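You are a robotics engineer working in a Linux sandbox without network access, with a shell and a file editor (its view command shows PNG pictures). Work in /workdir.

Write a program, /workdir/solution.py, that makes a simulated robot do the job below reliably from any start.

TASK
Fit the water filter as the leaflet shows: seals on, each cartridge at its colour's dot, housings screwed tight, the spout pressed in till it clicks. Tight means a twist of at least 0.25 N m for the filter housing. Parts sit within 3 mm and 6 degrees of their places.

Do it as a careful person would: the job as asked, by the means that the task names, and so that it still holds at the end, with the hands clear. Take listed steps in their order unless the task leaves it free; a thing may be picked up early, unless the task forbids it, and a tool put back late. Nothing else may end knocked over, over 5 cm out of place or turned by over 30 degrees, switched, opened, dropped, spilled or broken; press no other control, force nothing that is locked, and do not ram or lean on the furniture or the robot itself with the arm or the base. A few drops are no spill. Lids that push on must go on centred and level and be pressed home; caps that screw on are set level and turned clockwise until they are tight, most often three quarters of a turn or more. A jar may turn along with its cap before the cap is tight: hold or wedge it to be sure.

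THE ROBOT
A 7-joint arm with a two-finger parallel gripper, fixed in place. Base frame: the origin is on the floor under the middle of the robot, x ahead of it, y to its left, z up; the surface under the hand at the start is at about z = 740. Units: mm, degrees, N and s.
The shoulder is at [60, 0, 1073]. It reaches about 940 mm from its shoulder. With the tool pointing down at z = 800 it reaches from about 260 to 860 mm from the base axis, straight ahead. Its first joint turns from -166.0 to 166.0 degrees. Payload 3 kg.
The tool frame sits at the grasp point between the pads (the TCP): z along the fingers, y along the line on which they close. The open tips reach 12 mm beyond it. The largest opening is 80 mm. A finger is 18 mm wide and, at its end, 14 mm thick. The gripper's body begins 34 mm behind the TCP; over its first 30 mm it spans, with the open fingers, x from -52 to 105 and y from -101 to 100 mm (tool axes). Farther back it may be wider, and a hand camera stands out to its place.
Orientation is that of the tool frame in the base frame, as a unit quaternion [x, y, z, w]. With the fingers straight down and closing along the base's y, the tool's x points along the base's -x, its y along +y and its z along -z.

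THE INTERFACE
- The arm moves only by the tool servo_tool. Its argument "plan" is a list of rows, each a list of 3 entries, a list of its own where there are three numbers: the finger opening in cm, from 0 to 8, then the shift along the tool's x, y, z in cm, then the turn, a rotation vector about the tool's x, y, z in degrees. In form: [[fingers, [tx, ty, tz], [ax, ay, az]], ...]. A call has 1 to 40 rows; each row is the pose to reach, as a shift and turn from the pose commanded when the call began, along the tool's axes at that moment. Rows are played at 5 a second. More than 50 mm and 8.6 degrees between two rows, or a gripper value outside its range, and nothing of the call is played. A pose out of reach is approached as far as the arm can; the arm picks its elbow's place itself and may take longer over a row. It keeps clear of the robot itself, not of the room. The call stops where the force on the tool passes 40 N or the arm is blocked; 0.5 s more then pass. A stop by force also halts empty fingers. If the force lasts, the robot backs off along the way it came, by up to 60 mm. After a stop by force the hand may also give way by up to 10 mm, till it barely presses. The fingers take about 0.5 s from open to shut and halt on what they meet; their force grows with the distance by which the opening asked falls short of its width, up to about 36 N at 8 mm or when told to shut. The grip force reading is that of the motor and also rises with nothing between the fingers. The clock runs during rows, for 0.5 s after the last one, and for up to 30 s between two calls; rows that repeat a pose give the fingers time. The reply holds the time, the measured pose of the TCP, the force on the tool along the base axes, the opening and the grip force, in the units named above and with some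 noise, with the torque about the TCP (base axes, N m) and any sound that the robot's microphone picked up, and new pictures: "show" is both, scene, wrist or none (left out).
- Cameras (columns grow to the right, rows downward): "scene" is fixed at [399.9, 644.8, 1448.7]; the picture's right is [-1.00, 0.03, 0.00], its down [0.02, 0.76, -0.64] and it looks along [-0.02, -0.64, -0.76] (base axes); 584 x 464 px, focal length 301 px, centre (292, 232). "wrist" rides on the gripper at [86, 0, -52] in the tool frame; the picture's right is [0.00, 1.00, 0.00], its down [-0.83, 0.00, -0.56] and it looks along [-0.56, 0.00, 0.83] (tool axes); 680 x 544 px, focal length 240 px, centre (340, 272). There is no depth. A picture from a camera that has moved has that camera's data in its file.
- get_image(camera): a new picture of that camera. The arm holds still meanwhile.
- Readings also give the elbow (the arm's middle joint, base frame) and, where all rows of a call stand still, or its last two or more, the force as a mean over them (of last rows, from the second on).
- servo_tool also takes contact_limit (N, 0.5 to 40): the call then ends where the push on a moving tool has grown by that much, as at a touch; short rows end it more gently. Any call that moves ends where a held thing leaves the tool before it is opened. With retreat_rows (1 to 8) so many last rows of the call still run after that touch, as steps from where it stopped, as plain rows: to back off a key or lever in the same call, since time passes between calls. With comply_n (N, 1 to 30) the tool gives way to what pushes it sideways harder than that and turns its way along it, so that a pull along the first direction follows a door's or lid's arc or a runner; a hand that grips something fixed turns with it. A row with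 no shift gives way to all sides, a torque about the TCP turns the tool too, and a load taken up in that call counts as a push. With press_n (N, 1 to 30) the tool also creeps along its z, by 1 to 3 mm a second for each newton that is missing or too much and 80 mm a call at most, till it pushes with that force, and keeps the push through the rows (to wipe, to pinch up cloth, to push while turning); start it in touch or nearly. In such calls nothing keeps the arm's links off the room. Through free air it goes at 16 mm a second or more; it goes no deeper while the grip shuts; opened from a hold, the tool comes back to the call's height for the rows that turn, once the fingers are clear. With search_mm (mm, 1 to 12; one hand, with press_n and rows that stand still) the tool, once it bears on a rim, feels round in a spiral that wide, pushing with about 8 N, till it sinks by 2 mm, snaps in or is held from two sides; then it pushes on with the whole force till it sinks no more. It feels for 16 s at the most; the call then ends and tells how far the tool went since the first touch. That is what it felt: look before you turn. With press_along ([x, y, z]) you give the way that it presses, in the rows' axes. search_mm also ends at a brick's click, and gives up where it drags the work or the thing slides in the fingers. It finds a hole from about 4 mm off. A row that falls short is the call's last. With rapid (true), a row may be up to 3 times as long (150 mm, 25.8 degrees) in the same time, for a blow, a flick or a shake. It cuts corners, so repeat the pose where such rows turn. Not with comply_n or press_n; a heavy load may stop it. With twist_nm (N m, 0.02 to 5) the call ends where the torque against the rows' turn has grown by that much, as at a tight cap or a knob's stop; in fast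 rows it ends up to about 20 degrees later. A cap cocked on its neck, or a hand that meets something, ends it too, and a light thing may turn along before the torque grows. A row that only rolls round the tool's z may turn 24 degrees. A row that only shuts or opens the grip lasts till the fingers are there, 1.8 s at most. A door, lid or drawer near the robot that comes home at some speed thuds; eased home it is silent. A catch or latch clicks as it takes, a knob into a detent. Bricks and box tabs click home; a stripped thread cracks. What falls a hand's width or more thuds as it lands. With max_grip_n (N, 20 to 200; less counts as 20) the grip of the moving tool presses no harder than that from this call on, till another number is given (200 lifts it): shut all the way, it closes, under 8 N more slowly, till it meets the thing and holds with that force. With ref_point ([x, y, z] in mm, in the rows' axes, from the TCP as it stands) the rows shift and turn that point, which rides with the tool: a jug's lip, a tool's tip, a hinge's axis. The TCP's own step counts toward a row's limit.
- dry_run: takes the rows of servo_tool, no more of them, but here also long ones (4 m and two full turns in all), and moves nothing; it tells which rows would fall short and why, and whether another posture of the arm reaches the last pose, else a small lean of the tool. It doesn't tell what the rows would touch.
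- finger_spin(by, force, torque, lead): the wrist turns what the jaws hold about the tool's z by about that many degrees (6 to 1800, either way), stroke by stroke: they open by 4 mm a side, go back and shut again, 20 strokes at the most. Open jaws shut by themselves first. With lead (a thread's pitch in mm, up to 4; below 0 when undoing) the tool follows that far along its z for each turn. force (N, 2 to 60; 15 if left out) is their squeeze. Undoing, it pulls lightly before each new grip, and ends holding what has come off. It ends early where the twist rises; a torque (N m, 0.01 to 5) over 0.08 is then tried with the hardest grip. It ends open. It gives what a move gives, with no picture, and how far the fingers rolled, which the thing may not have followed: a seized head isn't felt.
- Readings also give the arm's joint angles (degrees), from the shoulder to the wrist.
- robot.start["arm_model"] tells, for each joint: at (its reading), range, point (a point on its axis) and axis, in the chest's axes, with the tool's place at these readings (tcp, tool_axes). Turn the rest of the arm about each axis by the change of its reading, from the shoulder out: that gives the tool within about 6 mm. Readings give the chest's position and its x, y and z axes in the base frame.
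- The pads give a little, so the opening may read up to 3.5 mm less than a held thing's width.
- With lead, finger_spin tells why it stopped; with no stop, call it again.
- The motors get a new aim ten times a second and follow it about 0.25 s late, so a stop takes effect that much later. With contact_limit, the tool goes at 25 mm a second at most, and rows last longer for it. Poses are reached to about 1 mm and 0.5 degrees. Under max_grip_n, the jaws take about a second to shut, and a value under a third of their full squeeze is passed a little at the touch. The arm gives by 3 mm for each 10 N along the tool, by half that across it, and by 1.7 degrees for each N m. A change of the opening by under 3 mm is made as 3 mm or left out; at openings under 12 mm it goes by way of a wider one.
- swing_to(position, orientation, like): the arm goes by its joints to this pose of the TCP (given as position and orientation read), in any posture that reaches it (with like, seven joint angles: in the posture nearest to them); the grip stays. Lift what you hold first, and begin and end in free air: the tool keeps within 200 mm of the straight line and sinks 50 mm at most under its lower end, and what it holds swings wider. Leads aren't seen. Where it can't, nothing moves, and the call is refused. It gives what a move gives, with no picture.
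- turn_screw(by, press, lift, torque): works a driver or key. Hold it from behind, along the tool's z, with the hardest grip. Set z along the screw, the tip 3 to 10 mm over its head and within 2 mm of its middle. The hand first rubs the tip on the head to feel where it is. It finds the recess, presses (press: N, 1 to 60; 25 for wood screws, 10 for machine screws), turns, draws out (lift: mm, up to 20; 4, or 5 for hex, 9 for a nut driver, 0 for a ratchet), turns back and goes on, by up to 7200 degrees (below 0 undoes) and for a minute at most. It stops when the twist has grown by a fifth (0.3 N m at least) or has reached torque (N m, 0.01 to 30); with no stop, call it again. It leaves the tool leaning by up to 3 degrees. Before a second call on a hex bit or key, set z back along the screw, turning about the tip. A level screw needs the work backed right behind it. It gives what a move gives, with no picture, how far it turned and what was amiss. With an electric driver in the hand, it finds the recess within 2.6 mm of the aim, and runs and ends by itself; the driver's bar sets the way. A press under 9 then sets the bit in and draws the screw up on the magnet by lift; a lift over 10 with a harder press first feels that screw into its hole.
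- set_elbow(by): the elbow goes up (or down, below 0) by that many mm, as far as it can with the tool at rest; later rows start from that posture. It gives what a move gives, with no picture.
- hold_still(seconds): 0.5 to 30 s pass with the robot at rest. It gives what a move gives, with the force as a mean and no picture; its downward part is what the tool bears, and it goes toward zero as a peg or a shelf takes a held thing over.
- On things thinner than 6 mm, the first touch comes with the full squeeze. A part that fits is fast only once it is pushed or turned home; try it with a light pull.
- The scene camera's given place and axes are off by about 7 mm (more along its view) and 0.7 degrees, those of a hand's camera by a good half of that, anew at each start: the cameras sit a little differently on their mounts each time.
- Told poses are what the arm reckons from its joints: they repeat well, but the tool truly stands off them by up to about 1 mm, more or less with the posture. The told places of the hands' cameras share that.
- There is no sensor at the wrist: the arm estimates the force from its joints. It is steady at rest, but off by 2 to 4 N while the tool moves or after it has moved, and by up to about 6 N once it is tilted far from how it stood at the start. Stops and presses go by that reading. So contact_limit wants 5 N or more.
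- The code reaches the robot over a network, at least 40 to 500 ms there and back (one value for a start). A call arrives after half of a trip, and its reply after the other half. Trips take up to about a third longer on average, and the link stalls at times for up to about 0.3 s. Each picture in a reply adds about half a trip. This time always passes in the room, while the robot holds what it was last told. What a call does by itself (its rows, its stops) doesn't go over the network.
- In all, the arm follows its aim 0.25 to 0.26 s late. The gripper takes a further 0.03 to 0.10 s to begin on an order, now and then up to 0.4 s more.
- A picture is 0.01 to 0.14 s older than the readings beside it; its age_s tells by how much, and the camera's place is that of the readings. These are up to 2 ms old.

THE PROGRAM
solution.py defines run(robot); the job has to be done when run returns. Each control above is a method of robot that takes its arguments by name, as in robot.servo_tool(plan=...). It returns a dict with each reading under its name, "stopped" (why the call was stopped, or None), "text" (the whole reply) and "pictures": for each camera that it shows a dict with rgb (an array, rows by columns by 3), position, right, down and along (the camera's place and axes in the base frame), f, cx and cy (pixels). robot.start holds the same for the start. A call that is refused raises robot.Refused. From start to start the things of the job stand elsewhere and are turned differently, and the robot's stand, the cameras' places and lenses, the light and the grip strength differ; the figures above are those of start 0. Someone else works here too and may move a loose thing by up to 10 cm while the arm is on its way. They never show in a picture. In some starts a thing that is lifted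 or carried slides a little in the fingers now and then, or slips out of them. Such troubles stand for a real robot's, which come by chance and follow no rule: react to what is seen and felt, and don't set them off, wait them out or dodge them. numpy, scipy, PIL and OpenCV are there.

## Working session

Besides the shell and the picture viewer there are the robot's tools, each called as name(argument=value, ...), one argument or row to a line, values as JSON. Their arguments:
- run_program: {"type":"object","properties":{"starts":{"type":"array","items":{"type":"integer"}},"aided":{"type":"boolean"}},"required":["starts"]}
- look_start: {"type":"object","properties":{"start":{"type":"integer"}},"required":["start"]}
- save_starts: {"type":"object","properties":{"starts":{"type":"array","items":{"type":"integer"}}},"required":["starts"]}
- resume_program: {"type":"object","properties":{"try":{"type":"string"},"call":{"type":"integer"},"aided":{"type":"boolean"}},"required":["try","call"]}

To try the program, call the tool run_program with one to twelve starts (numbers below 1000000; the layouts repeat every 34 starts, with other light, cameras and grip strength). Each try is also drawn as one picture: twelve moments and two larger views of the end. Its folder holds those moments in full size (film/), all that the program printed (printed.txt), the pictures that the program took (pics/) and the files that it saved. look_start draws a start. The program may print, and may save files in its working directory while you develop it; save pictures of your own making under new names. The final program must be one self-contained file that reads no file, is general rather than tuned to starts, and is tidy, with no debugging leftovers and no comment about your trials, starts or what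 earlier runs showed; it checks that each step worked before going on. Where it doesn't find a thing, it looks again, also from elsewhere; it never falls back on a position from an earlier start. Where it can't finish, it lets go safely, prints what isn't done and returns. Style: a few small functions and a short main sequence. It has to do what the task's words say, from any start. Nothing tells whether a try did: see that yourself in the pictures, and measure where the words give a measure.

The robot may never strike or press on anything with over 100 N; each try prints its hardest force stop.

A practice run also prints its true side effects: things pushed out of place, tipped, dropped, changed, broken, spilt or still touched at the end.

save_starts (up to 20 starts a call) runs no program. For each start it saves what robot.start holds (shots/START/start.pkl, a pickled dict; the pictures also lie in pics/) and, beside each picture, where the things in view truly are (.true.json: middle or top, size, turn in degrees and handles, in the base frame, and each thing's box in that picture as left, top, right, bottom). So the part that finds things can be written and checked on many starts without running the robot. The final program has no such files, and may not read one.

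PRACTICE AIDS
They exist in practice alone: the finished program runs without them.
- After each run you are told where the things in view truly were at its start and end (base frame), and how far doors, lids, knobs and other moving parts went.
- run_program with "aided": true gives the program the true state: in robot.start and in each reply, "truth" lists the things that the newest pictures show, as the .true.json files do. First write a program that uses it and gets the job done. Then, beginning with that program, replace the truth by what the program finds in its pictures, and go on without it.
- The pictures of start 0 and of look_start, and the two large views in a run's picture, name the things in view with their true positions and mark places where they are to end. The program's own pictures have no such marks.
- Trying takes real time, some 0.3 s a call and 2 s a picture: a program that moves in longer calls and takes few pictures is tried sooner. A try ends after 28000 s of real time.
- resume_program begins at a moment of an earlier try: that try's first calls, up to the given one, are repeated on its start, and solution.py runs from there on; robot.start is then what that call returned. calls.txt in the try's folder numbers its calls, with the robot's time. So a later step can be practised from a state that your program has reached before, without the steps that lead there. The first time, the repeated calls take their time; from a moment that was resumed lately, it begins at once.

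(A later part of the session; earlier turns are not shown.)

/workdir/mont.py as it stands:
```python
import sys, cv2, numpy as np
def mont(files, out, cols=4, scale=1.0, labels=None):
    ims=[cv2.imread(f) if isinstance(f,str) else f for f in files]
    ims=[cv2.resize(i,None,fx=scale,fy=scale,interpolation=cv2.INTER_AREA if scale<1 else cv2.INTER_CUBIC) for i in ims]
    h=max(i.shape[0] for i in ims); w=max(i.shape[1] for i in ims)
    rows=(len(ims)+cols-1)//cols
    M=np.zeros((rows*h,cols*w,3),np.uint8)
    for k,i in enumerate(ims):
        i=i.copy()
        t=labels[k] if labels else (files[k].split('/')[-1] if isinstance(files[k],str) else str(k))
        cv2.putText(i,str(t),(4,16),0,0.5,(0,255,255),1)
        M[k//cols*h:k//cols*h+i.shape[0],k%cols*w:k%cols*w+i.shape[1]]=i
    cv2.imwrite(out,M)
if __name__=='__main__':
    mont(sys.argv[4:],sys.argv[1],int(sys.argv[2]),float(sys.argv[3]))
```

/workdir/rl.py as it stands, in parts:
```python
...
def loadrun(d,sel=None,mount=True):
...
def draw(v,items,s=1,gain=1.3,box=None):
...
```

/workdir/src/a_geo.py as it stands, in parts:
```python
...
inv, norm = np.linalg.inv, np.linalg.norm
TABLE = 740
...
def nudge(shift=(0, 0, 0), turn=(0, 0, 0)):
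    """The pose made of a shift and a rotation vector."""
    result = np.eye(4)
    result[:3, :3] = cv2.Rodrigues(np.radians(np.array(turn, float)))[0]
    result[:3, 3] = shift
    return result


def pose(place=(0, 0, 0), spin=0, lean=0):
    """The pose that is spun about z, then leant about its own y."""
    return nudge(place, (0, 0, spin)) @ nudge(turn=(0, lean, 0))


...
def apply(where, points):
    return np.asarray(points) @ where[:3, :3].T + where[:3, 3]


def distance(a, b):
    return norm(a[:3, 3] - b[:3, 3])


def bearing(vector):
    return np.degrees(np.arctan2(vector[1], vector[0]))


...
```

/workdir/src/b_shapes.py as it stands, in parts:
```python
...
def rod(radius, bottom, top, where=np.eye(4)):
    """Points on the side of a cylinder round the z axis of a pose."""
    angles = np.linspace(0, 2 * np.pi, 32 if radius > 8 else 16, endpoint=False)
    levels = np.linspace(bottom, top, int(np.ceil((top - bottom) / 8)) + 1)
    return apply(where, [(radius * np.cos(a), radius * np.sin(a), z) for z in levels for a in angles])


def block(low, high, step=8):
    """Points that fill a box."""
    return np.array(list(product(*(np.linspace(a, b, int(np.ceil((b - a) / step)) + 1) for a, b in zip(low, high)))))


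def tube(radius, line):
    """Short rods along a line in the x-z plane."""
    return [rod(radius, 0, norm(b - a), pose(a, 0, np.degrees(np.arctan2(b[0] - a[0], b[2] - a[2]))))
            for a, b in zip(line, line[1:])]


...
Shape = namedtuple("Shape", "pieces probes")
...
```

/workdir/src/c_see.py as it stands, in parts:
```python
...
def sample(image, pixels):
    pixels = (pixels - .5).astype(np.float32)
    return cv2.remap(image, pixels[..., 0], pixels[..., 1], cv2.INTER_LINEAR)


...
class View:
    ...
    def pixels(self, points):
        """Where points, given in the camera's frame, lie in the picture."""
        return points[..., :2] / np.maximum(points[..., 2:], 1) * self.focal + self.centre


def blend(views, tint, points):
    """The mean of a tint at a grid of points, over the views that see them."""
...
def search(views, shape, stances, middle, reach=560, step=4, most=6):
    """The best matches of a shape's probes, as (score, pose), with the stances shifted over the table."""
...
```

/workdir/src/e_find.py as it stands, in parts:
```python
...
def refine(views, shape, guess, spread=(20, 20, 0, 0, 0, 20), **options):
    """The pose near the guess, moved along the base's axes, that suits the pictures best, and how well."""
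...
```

View /workdir/v/a.png

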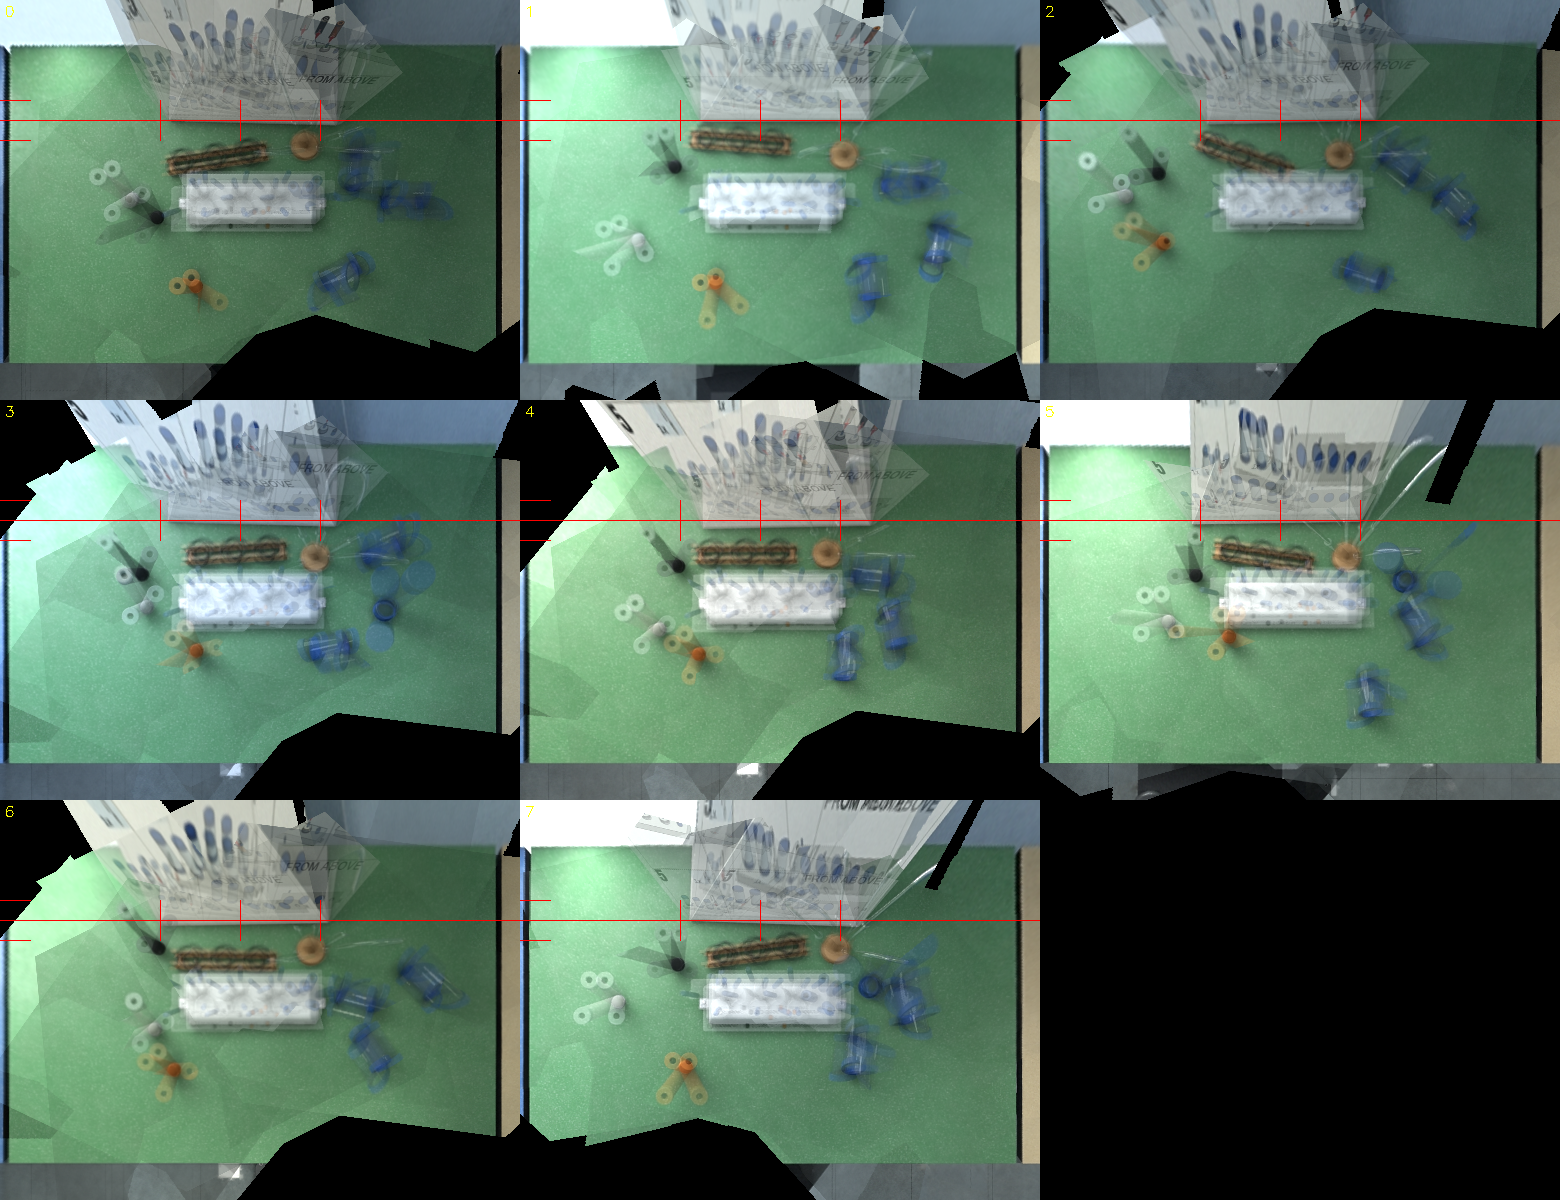

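```bash
cd /workdir && cat >> src/b_shapes.py <<'E'
SEAL = Shape(
    [(np.vstack([rod(r, z, z) for r, z in ((25, -2), (26.4, -1.4), (27, 0), (26.4, 1.4), (25, 2))]), "black")],
    [(rod(25, 0, 0), "black", 1), (rod(17, 0, 0), "black", -.5), (rod(33, 0, 0), "black", -.5)])
HOUSING = Shape(
    [(rod(28, -50, -36.5), "blue"), (rod(25, -36.5, 35), "plain"), (rod(26.3, 35, 50), "blue")],
    [(rod(25, -43, -43), "blue", .6), (rod(6, -43, -43), "blue", -.3), (rod(20, 43, 43), "blue", .4), (rod(6, 43, 43), "blue", .3),
     (rod(8, -10, 10), "blue", -.5), (rod(38, 43, 43), "blue", -.25), (rod(38, -43, -43), "blue", -.25)])
CARTRIDGES = {tint: Shape(
    [(np.vstack([rod(17.5, -34, 34), rod(16.5, -35, -35), rod(16.5, 35, 35)]), "plain")],
    [(rod(8, -28, 20)[::3], tint, 1), (rod(28, -20, 20)[::5], "plain", -.7), (apply(np.eye(4), [(0, 0, 48)]), tint, -.3)])
    for tint in ("white", "black", "orange")}
NECK = np.array([(0, 0, 48)] + [(30 - 30 * np.cos(a), 0, 106 + 30 * np.sin(a)) for a in np.linspace(0, np.pi, 9)] + [(60, 0, 90)])
SPOUT = Shape(
    [(points, "plain") for points in [rod(9, 22, 48)] + tube(5, NECK)],
    [(np.vstack([NECK, block((0, 0, 25), (0, 0, 100), 15)]), "plain", 1),
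     (np.vstack([NECK + (0, 14, 0), NECK - (0, 14, 0), (NECK - (30, 0, 106)) * .5 + (30, 0, 106)]), "plain", -1)])
STAND = Shape(
    [(rod(35, 0, 6), "orange"), (rod(14, 6, 28), "orange")],
    [(rod(27, 4, 4), "orange", 1), (rod(44, 4, 4), "orange", -1)])
REST = Shape(
    [(block((-125, y - 4, 0), (125, y + 4, 12)), "orange") for y in (-15, 15)],
    [(block((-120, -15, 8), (120, 15, 8), 30), "orange", 1), (block((-120, -30, 8), (120, 30, 8), 60), "orange", -1),
     (block((-134, -15, 8), (134, 15, 8), 300), "orange", -.2)])
SLOPE = pose(spin=90, lean=36)
LEAFLET = Shape(
    [(apply(SLOPE, block((0, -215, 0), (0, 215, 330), 12)), "plain")],
    [(apply(SLOPE, block((0, -200, 8), (0, 200, 88), 80)), "plain", 1), (block((-200, -8, 0), (200, -8, 0), 40), "plain", -.7),
     (apply(SLOPE, block((0, -222, 8), (0, 222, 8), 500)), "plain", -.3)])


E
cat > t6.py <<'E'
from rl import *
def stances(z,lean=0,spins=(0,)): return [pose((0,0,TABLE+z),s,lean) for s in spins]
K={'seal':(SEAL,stances(14)+stances(2)),'housing':(HOUSING,stances(50)+stances(27.2,91.1,range(0,360,10))+stances(50,180)),
 **{t:(CARTRIDGES[t],stances(35)+stances(17.5,90,range(0,180,10))) for t in CARTRIDGES},
 'spout':(SPOUT,stances(6,1.3,range(0,360,10))),'stand':(STAND,stances(0)),'rest':(REST,stances(0,0,range(0,180,3)))}
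names=sys.argv[2].split(',')
for d in sorted(glob.glob(sys.argv[1])):
    L,V=loadrun(d); H=L['state']['head']; V=V[-12:]
    T={ (t['name'],tuple(t['centre'])):t for v in V for t in v.truth}.values()
    for k in names:
        t0=time.time()
        if k=='leaflet':
            r=search(V[-6:],LEAFLET,stances(0,0,bearing(H[:3,0])+np.arange(-12,13,2)),H[:3,3],most=2); print(d[9:],[(round(s,2),(inv(H)@w)[:2,3],round(bearing((inv(H)@w)[:3,0]))) for s,w in r]); continue
        sh,st=K[k]; out=''
        for s,g in search(V[-6:],sh,st,H[:3,3],most=5 if k in('seal','housing') else 3):
            w,sup=refine(V[-6:],sh,g)
            c=apply(w,(28,0,70.5)) if k=='spout' else w[:3,3]+(0,0,{'stand':14,'rest':6}.get(k,0))
            tt=[t for t in T if k in t['name'] and norm(c-t['centre'])<15]
            e=''
            if tt:
                e=' '.join('%.1f'%x for x in c-tt[0]['centre'])
                if k=='housing' and tt[0]['tilt']>45: e+=' y%.1f'%((bearing(w[:3,2])-tt[0]['yaw']+180)%360-180)
                if k=='spout': e+=' y%.1f'%((bearing(w[:3,0])+90-tt[0]['yaw']+180)%360-180)
            out+=' %.2f/%.2f[%s]'%(s,sup,e)
        print(d[14:],k,out,'%.1fs'%(time.time()-t0))
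E
python t6.py 'runs/015_*' seal,housing,white,black,orange,spout,stand,rest,leaflet | sort -k2,2 -s
```

```text
start4 [(np.float32(0.92), array([ 25.65, 189.48]), -2), (np.float32(0.76), array([ 59.59, 189.44]), 0)]
start30 [(np.float32(0.93), array([-15.99, 192.  ]), 0), (np.float32(0.8), array([ 56.01, 196.  ]), 4)]
start1 [(np.float32(0.95), array([ 64.31, 199.9 ]), 0), (np.float32(0.73), array([ 40.31, 195.94]), -2)]
start31 [(np.float32(0.95), array([ 11.43, 192.33]), 2), (np.float32(0.76), array([ 42.54, 189.48]), 4)]
start2 [(np.float32(0.96), array([ 22.48, 186.69]), -2), (np.float32(0.78), array([ 50.77, 186.72]), 2)]
start3 [(np.float32(0.96), array([ 71.92, 184.03]), 2), (np.float32(0.76), array([ 47.92, 180.02]), -2)]
start0 [(np.float32(0.97), array([ 24.07, 191.99]), -2), (np.float32(0.78), array([ 48.07, 187.98]), 2)]
start13 [(np.float32(0.97), array([ 32.11, 195.98]), 2), (np.float32(0.8), array([  8.1, 192. ]), -2)]
0 black  0.58/0.90[-1.0 -0.6 0.0] 0.33/0.26[] 0.29/0.26[] 0.7s
1 black  0.68/0.37[] 0.58/0.47[] 0.58/0.64[] 0.8s
13 black  0.63/0.87[0.7 0.4 0.0] 0.32/0.16[] 0.31/0.24[] 0.8s
2 black  0.61/0.90[-0.9 0.3 0.0] 0.32/0.23[] 0.27/0.10[] 0.7s
3 black  0.53/0.87[-1.6 -0.6 0.0] 0.31/0.21[] 0.24/0.17[] 0.7s
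30 black  0.76/0.49[] 0.70/0.36[] 0.67/0.60[] 0.7s
31 black  0.54/0.72[-1.3 -0.1 0.0] 0.28/0.25[] 0.27/0.08[] 0.7s
4 black  0.56/0.22[] 0.53/0.95[-0.9 1.0 0.0] 0.43/0.17[] 0.7s
0 housing  0.85/0.60[0.1 -0.3 0.2 y-0.1] 0.81/0.70[-0.4 0.7 0.2 y0.0] 0.77/0.64[-0.3 -0.1 0.2 y0.4] 0.58/0.14[] 0.56/0.29[] 1.1s
1 housing  0.87/0.56[-0.4 2.1 0.2 y0.1] 0.81/0.60[0.6 1.0 0.2 y0.5] 0.75/0.57[-0.3 2.0 0.2 y-0.4] 0.61/0.06[] 0.60/0.21[] 1.1s
13 housing  0.84/0.59[1.5 0.7 0.2 y-0.1] 0.75/0.53[2.8 1.6 0.2 y179.3] 0.74/0.56[2.3 1.4 0.2 y0.0] 0.70/0.32[] 0.66/0.12[-10.2 6.9 0.2 y-18.7] 1.1s
2 housing  0.93/0.61[0.5 -0.1 0.2 y-0.2] 0.86/0.58[-0.1 -0.4 0.2 y-0.1] 0.77/0.56[0.4 -0.0 0.0] 0.62/0.20[] 0.59/0.10[] 1.1s
3 housing  0.97/0.64[-0.3 0.3 0.2 y-0.2] 0.80/0.59[-0.5 0.5 0.2 y-0.3] 0.77/0.57[-0.2 0.6 0.2 y-0.1] 0.65/0.20[] 0.65/0.17[1.8 -10.1 0.2 y-14.3] 1.0s
30 housing  0.82/0.58[-0.2 -0.5 0.0] 0.82/0.60[-0.9 -0.1 0.2 y0.2] 0.78/0.62[-0.8 -0.7 0.2 y-0.8] 0.58/0.09[] 0.58/0.20[] 1.1s
31 housing  0.89/0.65[0.6 0.3 0.2 y0.2] 0.82/0.66[-0.2 0.3 0.2 y-0.0] 0.81/0.63[0.1 0.5 0.2 y-0.7] 0.67/0.12[] 0.66/0.22[] 1.1s
4 housing  0.83/0.55[-0.5 0.5 0.0] 0.79/0.64[-0.3 1.0 0.2 y-0.3] 0.65/0.58[0.3 1.1 0.2 y0.3] 0.58/0.24[] 0.54/0.13[] 1.0s
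0 orange  0.61/0.95[0.7 -0.5 0.0] 0.46/0.97[0.8 -0.4 0.0] 0.38/0.14[] 0.7s
1 orange  0.58/0.90[0.1 0.9 0.0] 0.43/0.12[] 0.41/0.15[] 0.8s
13 orange  0.64/0.88[1.7 1.0 0.0] 0.31/0.23[] 0.31/0.23[] 0.8s
2 orange  0.65/0.92[0.2 0.3 0.0] 0.42/0.22[] 0.36/0.23[] 0.8s
3 orange  0.60/0.96[-0.6 -0.1 0.0] 0.37/0.17[] 0.34/0.24[] 0.7s
30 orange  0.54/0.77[-0.5 -1.5 0.0] 0.32/0.14[] 0.27/0.08[] 0.7s
31 orange  0.62/0.96[-0.5 -0.2 0.0] 0.42/0.96[-0.4 -0.2 0.0] 0.37/0.24[] 0.7s
4 orange  0.60/0.86[-1.0 0.3 0.0] 0.41/0.13[] 0.32/0.20[] 0.7s
0 rest  0.63/0.67[-0.8 0.6 0.0] 0.53/0.58[] 0.49/0.60[] 0.3s
1 rest  0.47/0.64[-1.5 1.5 0.0] 0.42/0.55[] 0.39/0.58[] 0.3s
13 rest  0.47/0.61[1.4 1.5 0.0] 0.43/0.54[] 0.41/0.59[] 0.3s
2 rest  0.52/0.62[0.1 0.8 0.0] 0.44/0.56[] 0.42/0.55[] 0.3s
3 rest  0.51/0.59[-0.8 0.8 0.0] 0.42/0.51[] 0.40/0.38[] 0.3s
30 rest  0.52/0.56[-0.7 -1.4 0.0] 0.46/0.50[] 0.39/0.49[] 0.3s
31 rest  0.48/0.58[-0.0 0.6 0.0] 0.41/0.52[] 0.38/0.53[] 0.3s
4 rest  0.52/0.63[-0.7 1.0 0.0] 0.42/0.54[] 0.40/0.52[] 0.3s
0 seal  0.48/0.64[-1.1 0.1 0.0] 0.47/0.70[-1.1 -0.0 0.0] 0.41/0.62[-1.0 -1.0 0.0] 0.17/0.10[] 0.15/0.10[] 0.2s
1 seal  0.48/0.67[-1.4 1.2 0.0] 0.43/0.61[-1.7 0.7 0.0] 0.41/0.54[-1.9 1.4 0.0] 0.21/0.10[] 0.20/0.28[] 0.2s
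13 seal  0.46/0.56[1.1 0.8 0.0] 0.41/0.73[1.5 0.4 0.0] 0.39/0.53[1.7 0.6 0.0] 0.16/0.10[] 0.16/0.10[] 0.3s
2 seal  0.44/0.55[-0.6 0.1 0.0] 0.43/0.63[-1.1 -0.2 0.0] 0.38/0.49[-1.2 -0.4 0.0] 0.17/0.13[] 0.17/0.22[] 0.2s
3 seal  0.44/0.69[-1.1 -0.0 0.0] 0.40/0.62[-1.0 -0.4 0.0] 0.36/0.57[-1.2 -0.4 0.0] 0.17/0.13[] 0.13/0.14[] 0.2s
30 seal  0.44/0.64[-0.3 -1.6 0.0] 0.40/0.49[-0.1 -0.8 0.0] 0.37/0.58[-0.2 -1.6 0.0] 0.24/0.38[] 0.22/0.22[] 0.2s
31 seal  0.39/0.56[-0.7 0.2 0.0] 0.38/0.64[-1.3 -0.0 0.0] 0.29/0.57[-1.1 -0.3 0.0] 0.19/0.18[] 0.19/0.12[] 0.2s
4 seal  0.57/0.71[-1.1 1.2 0.0] 0.50/0.63[-1.4 0.6 0.0] 0.42/0.58[-1.7 0.7 0.0] 0.18/0.25[] 0.18/0.09[] 0.2s
0 spout  0.45/0.00[] 0.45/0.00[] 0.45/0.00[] 0.8s
1 spout  0.46/0.32[-0.6 2.2 -2.2 y-0.1] 0.45/0.02[] 0.42/0.00[] 0.8s
13 spout  0.46/0.00[] 0.44/0.00[] 0.43/0.00[] 0.8s
2 spout  0.43/0.03[] 0.42/0.08[] 0.42/0.00[] 0.8s
3 spout  0.44/0.07[] 0.42/0.00[] 0.42/0.00[] 0.7s
30 spout  0.56/0.26[-5.7 -2.3 -2.2 y5.0] 0.54/0.07[] 0.50/0.04[] 0.8s
31 spout  0.47/0.05[] 0.42/0.00[] 0.42/0.07[] 0.7s
4 spout  0.47/0.01[] 0.46/0.00[] 0.45/0.00[] 0.8s
0 stand  0.72/0.74[-0.1 0.2 0.0] 0.35/0.15[] 0.29/0.09[] 0.2s
1 stand  0.62/0.63[-1.0 2.3 0.0] 0.33/0.10[] 0.24/0.08[] 0.2s
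13 stand  0.69/0.66[2.3 0.9 0.0] 0.29/0.11[] 0.29/0.11[] 0.2s
2 stand  0.67/0.68[-0.1 0.4 0.0] 0.29/0.13[] 0.25/0.17[] 0.2s
3 stand  0.61/0.63[-0.3 -0.6 0.0] 0.27/0.14[] 0.24/0.10[] 0.2s
30 stand  0.64/0.65[0.0 -0.2 0.0] 0.28/0.09[] 0.25/0.11[] 0.2s
31 stand  0.64/0.65[0.2 0.4 0.0] 0.27/0.11[] 0.24/0.08[] 0.2s
4 stand  0.63/0.72[-1.2 0.5 0.0] 0.32/0.15[] 0.26/0.09[] 0.2s
0 white  0.67/0.81[-0.4 -0.3 0.0] 0.55/0.00[] 0.55/0.00[] 0.7s
1 white  0.76/0.00[] 0.76/0.54[] 0.72/0.40[] 0.8s
13 white  0.69/0.00[] 0.67/0.30[] 0.63/0.91[1.7 1.0 0.0] 0.7s
2 white  0.66/0.92[0.1 -0.3 0.0] 0.65/0.17[] 0.63/0.00[] 0.7s
3 white  0.68/0.91[-0.3 -0.6 0.0] 0.66/0.27[] 0.60/0.33[] 0.7s
30 white  0.62/0.90[-0.7 -0.6 0.0] 0.55/0.17[] 0.51/0.00[] 0.7s
31 white  0.70/0.94[0.2 -0.4 0.0] 0.63/0.00[] 0.59/0.03[] 0.7s
4 white  0.67/0.86[-1.0 0.4 0.0] 0.53/0.21[] 0.52/0.44[] 0.8s
```

```bash
cd /workdir && cat > t7.py <<'E'
from rl import *
def near(v,p,h=50):
    u=v.pixels(apply(inv(v.camera),p)).astype(int); x=int(np.clip(u[0]-h,0,680-2*h)); y=int(np.clip(u[1]-h,0,544-2*h)); return (x,y,x+2*h,y+2*h)
ims=[]
L,V=loadrun('runs/015_start13'); V=V[-6:]
w=pose((717,-4,767),-128,91)
for v in V: ims.append(draw(v,[],2.6,box=near(v,w[:3,3])))
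for d,c,y in (('runs/015_start13',(749,113,818),2),('runs/015_start0',(774,0,818),1)):
  L,V=loadrun(d); V=V[-6:]
  w=pose(c,y-90,1.3)@nudge((-28,0,-71.3)); 
  for v in V: ims.append(draw(v,[],1.625,box=near(v,np.array(c),80)))
mont(ims,'v/a.png',6)
E
python t7.py
```

```text
(no output)
```

View /workdir/v/a.png

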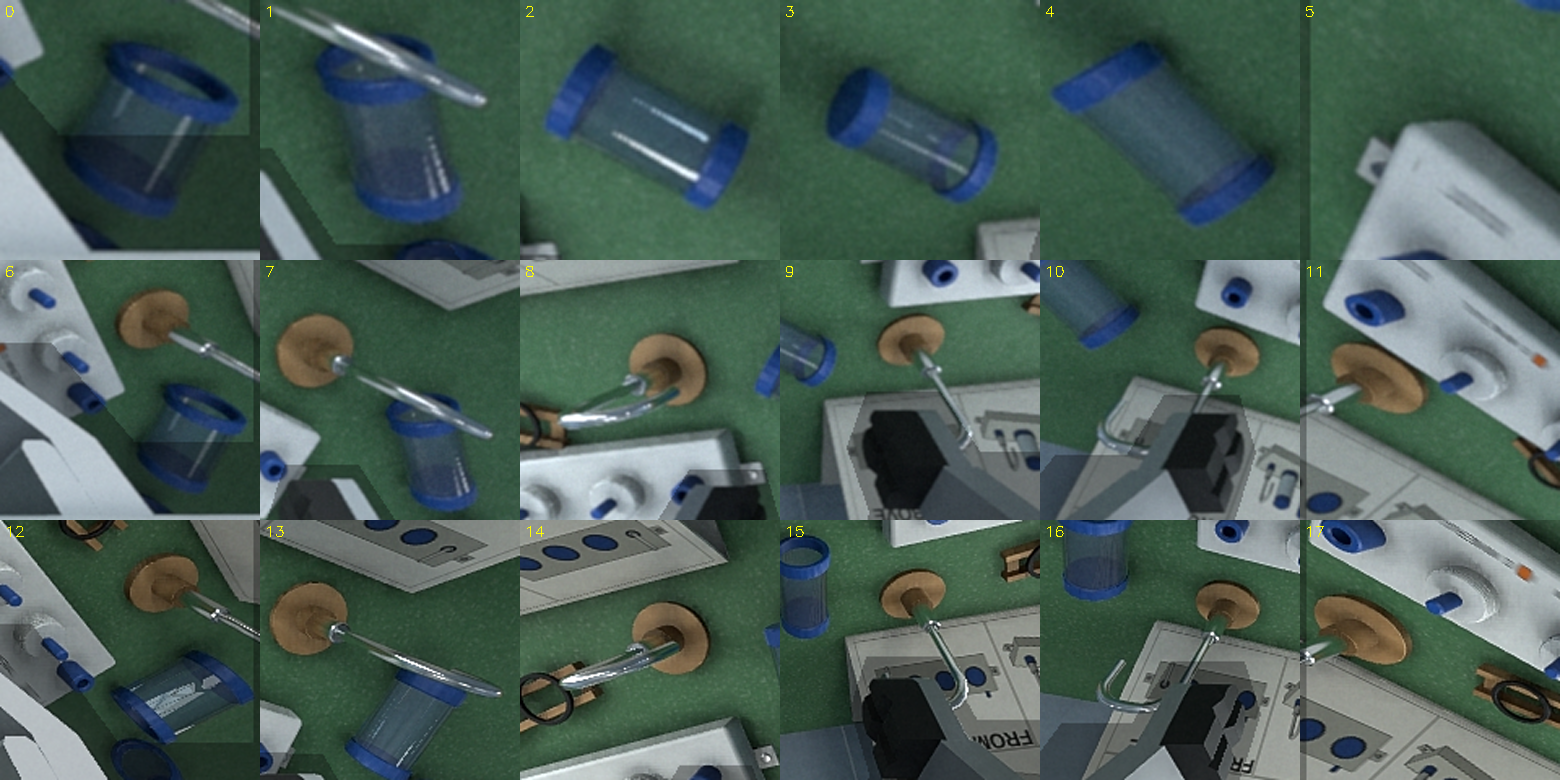

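```bash
cd /workdir && ls runs/012_start0/pics runs/013_start0/pics | tr '\n' ' '; cat > t8.py <<'E'
from rl import *
ims=[]
for d in ('runs/015_start0','runs/015_start4','runs/015_start1'):
  L,V=loadrun(d); V=V[-12:]
  T=[t for v in V for t in v.truth if t['name']=='spout'][0]
  w=pose(T['centre'],T['yaw']-90,1.3)@nudge((-28,0,-71.3))
  c=apply(w,(15,0,70))
  def sc(v):
      p=apply(inv(v.camera),apply(w,[(0,0,20),(30,0,136),(60,0,90)])); u=v.pixels(p)
      return -sample(v.free,u[None]).min()*norm(u[0]-u[1])
  for v in sorted(V,key=sc)[:2]:
    u=v.pixels(apply(inv(v.camera),c)).astype(int); h=110; x=int(np.clip(u[0]-h,0,680-2*h)); y=int(np.clip(u[1]-h,0,544-2*h))
    im=draw(v,[],2.4,box=(x,y,x+2*h,y+2*h))
    for P in list(NECK)+[(0,0,z) for z in range(0,48,10)]:
        q=(v.pixels(apply(inv(v.camera)@w,P))-(x,y))*2.4; cv2.circle(im,tuple(q.astype(int)),2,(0,0,255),-1)
    ims.append(im)
mont(ims,'v/a.png',3)
E
python t8.py
```

```text
runs/012_start0/pics: 119_wrist.json 119_wrist.png 120_scene.json 120_scene.png 120_wrist.json 120_wrist.png 121_wrist.json 121_wrist.png 122_wrist.json 122_wrist.png 128_scene.json 128_scene.png 128_wrist.json 128_wrist.png 130_wrist.json 130_wrist.png 131_wrist.json 131_wrist.png  runs/013_start0/pics: 133_wrist.json 133_wrist.png 134_wrist.json 134_wrist.png 135_wrist.json 135_wrist.png 137_wrist.json 137_wrist.png 138_wrist.json 138_wrist.png 139_wrist.json 139_wrist.png 140_wrist.json 140_wrist.png 
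```

View /workdir/v/a.png

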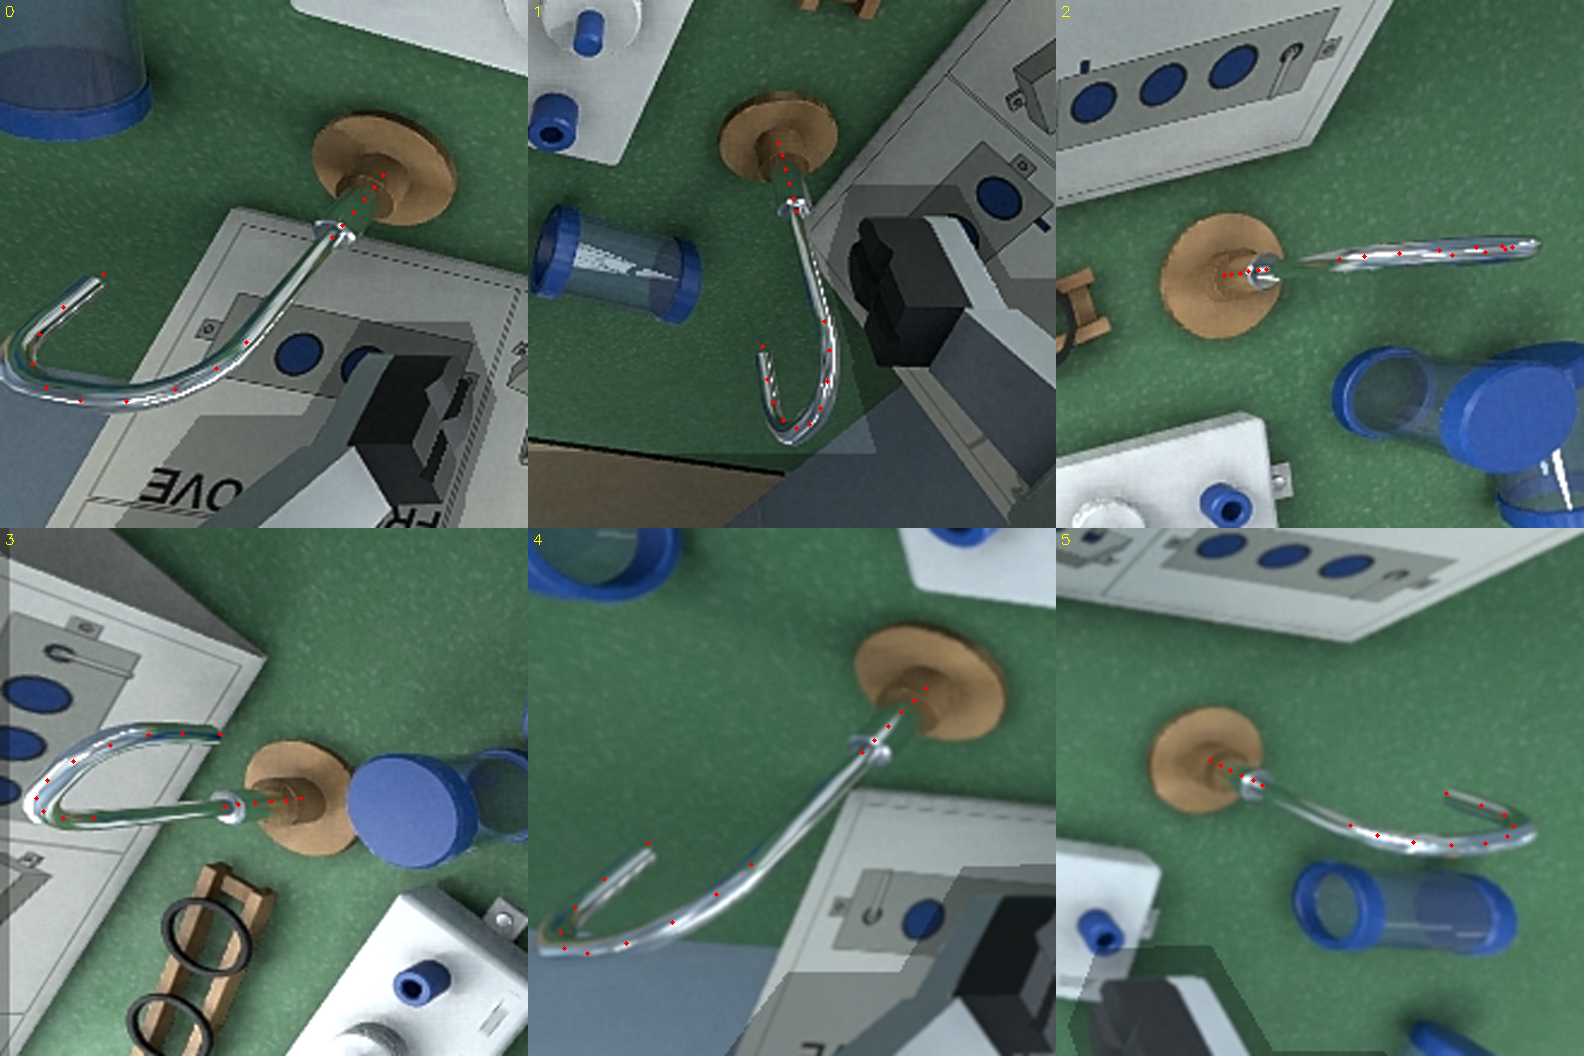

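```bash
cd /workdir && cat > t9.py <<'E'
from rl import *
for d in sorted(glob.glob('runs/015_*')):
    L,V=loadrun(d); V=V[-12:]
    T={ (t['name'],tuple(t['centre'])):t for v in V for t in v.truth}.values()
    out=''
    for t in T:
        if 'housing' in t['name'] and t['tilt']>45 and norm(np.array(t['centre'])-L['state']['head'][:3,3])<560:
            w,s=refine(V[-6:],HOUSING,pose(t['centre'],t['yaw'],91.1))
            for z in (43,):
                a=blend(V[-6:],'blue',apply(w,rod(5,z,z))[None]).mean(); b=blend(V[-6:],'blue',apply(w,rod(5,-z,-z))[None]).mean()
                a2=blend(V,'blue',apply(w,rod(5,z,z))[None]).mean(); b2=blend(V,'blue',apply(w,rod(5,-z,-z))[None]).mean()
                out+='  %.2f %.2f (%.2f %.2f)'%(a,b,a2,b2)
    print(d[9:],out)
E
python t9.py
```

```text
start0   0.84 0.33 (0.91 0.25)  0.85 0.49 (0.78 0.30)  0.82 0.44 (0.75 0.58)
start1   0.91 0.66 (0.84 0.40)  0.84 0.32 (0.90 0.51)  0.68 0.34 (0.62 0.22)
start13   0.83 0.87 (0.91 0.41)  0.80 0.80 (0.69 0.41)  0.90 0.40 (0.76 0.40)
start2   0.87 0.27 (0.93 0.22)  0.92 0.33 (0.95 0.27)
start3   0.74 0.65 (0.84 0.30)  0.86 0.06 (0.85 0.04)  0.91 0.59 (0.95 0.32)
start30   0.82 0.68 (0.88 0.51)  0.74 0.55 (0.85 0.37)
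start31   0.93 0.66 (0.93 0.49)  0.94 0.43 (0.96 0.29)  0.92 0.55 (0.79 0.26)
start4   0.76 0.62 (0.88 0.36)  0.75 0.49 (0.79 0.61)
```

```bash
cd /workdir && cat > t9.py <<'E'
from rl import *
for d in sorted(glob.glob('runs/015_*')):
    L,V=loadrun(d); V=V[-12:]
    T={ (t['name'],tuple(t['centre'])):t for v in V for t in v.truth}.values()
    out=''
    for t in T:
        if 'housing' in t['name'] and t['tilt']>45 and norm(np.array(t['centre'])-L['state']['head'][:3,3])<560:
            w,s=refine(V[-6:],HOUSING,pose(t['centre'],t['yaw'],91.1))
            for W in (V[-6:],):
              o=[]
              for z in (43,-43):
                e=w@nudge((0,0,z))
                A=[v for v in W if abs((inv(e)@v.camera)[2,3])>.4*distance(e,v.camera)]
                o+=[len(A),blend(A,'blue',apply(e,rod(3,0,0))[None]).mean() if A else -1]
              out+='  %d %.2f %d %.2f |'%tuple(o)
    print(d[9:],out)
E
python t9.py
```

```text
start0   3 0.39 4 0.00 |  4 0.85 4 0.00 |  3 0.64 3 0.00 |
start1   3 0.72 2 0.00 |  3 0.75 1 0.00 |  4 0.52 4 0.00 |
start13   3 0.67 3 0.00 |  3 0.58 2 0.00 |  2 0.65 3 0.00 |
start2   4 0.70 5 0.00 |  4 0.94 4 0.00 |
start3   3 0.56 3 0.00 |  2 0.54 4 0.00 |  2 0.98 3 0.00 |
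start30   2 0.56 2 0.00 |  3 0.55 3 0.08 |
start31   1 0.00 3 0.00 |  2 0.95 3 0.00 |  3 0.13 2 0.00 |
start4   2 0.73 2 0.00 |  1 0.36 3 0.00 |
```

```bash
cd /workdir && sed -i 's/if abs((inv(e)@v.camera)\[2,3\])>.4\*distance/if np.sign(z)*((inv(e)@v.camera)[2,3])>.35*distance/' t9.py && python t9.py
```

```text
start0   3 0.95 1 0.00 |  0 -1.00 4 0.00 |  0 -1.00 3 0.00 |
start1   0 -1.00 3 0.00 |  1 0.95 0 -1.00 |  0 -1.00 4 0.00 |
start13   2 0.95 0 -1.00 |  0 -1.00 3 0.30 |  1 0.95 2 0.00 |
start2   3 0.98 1 0.00 |  4 0.94 0 -1.00 |
start3   2 0.98 1 0.00 |  0 -1.00 2 0.00 |  2 0.98 0 -1.00 |
start30   2 0.97 0 -1.00 |  2 0.95 1 0.16 |
start31   3 0.95 0 -1.00 |  2 0.95 0 -1.00 |  0 -1.00 2 0.00 |
start4   1 0.95 1 0.00 |  1 0.95 1 0.00 |
```

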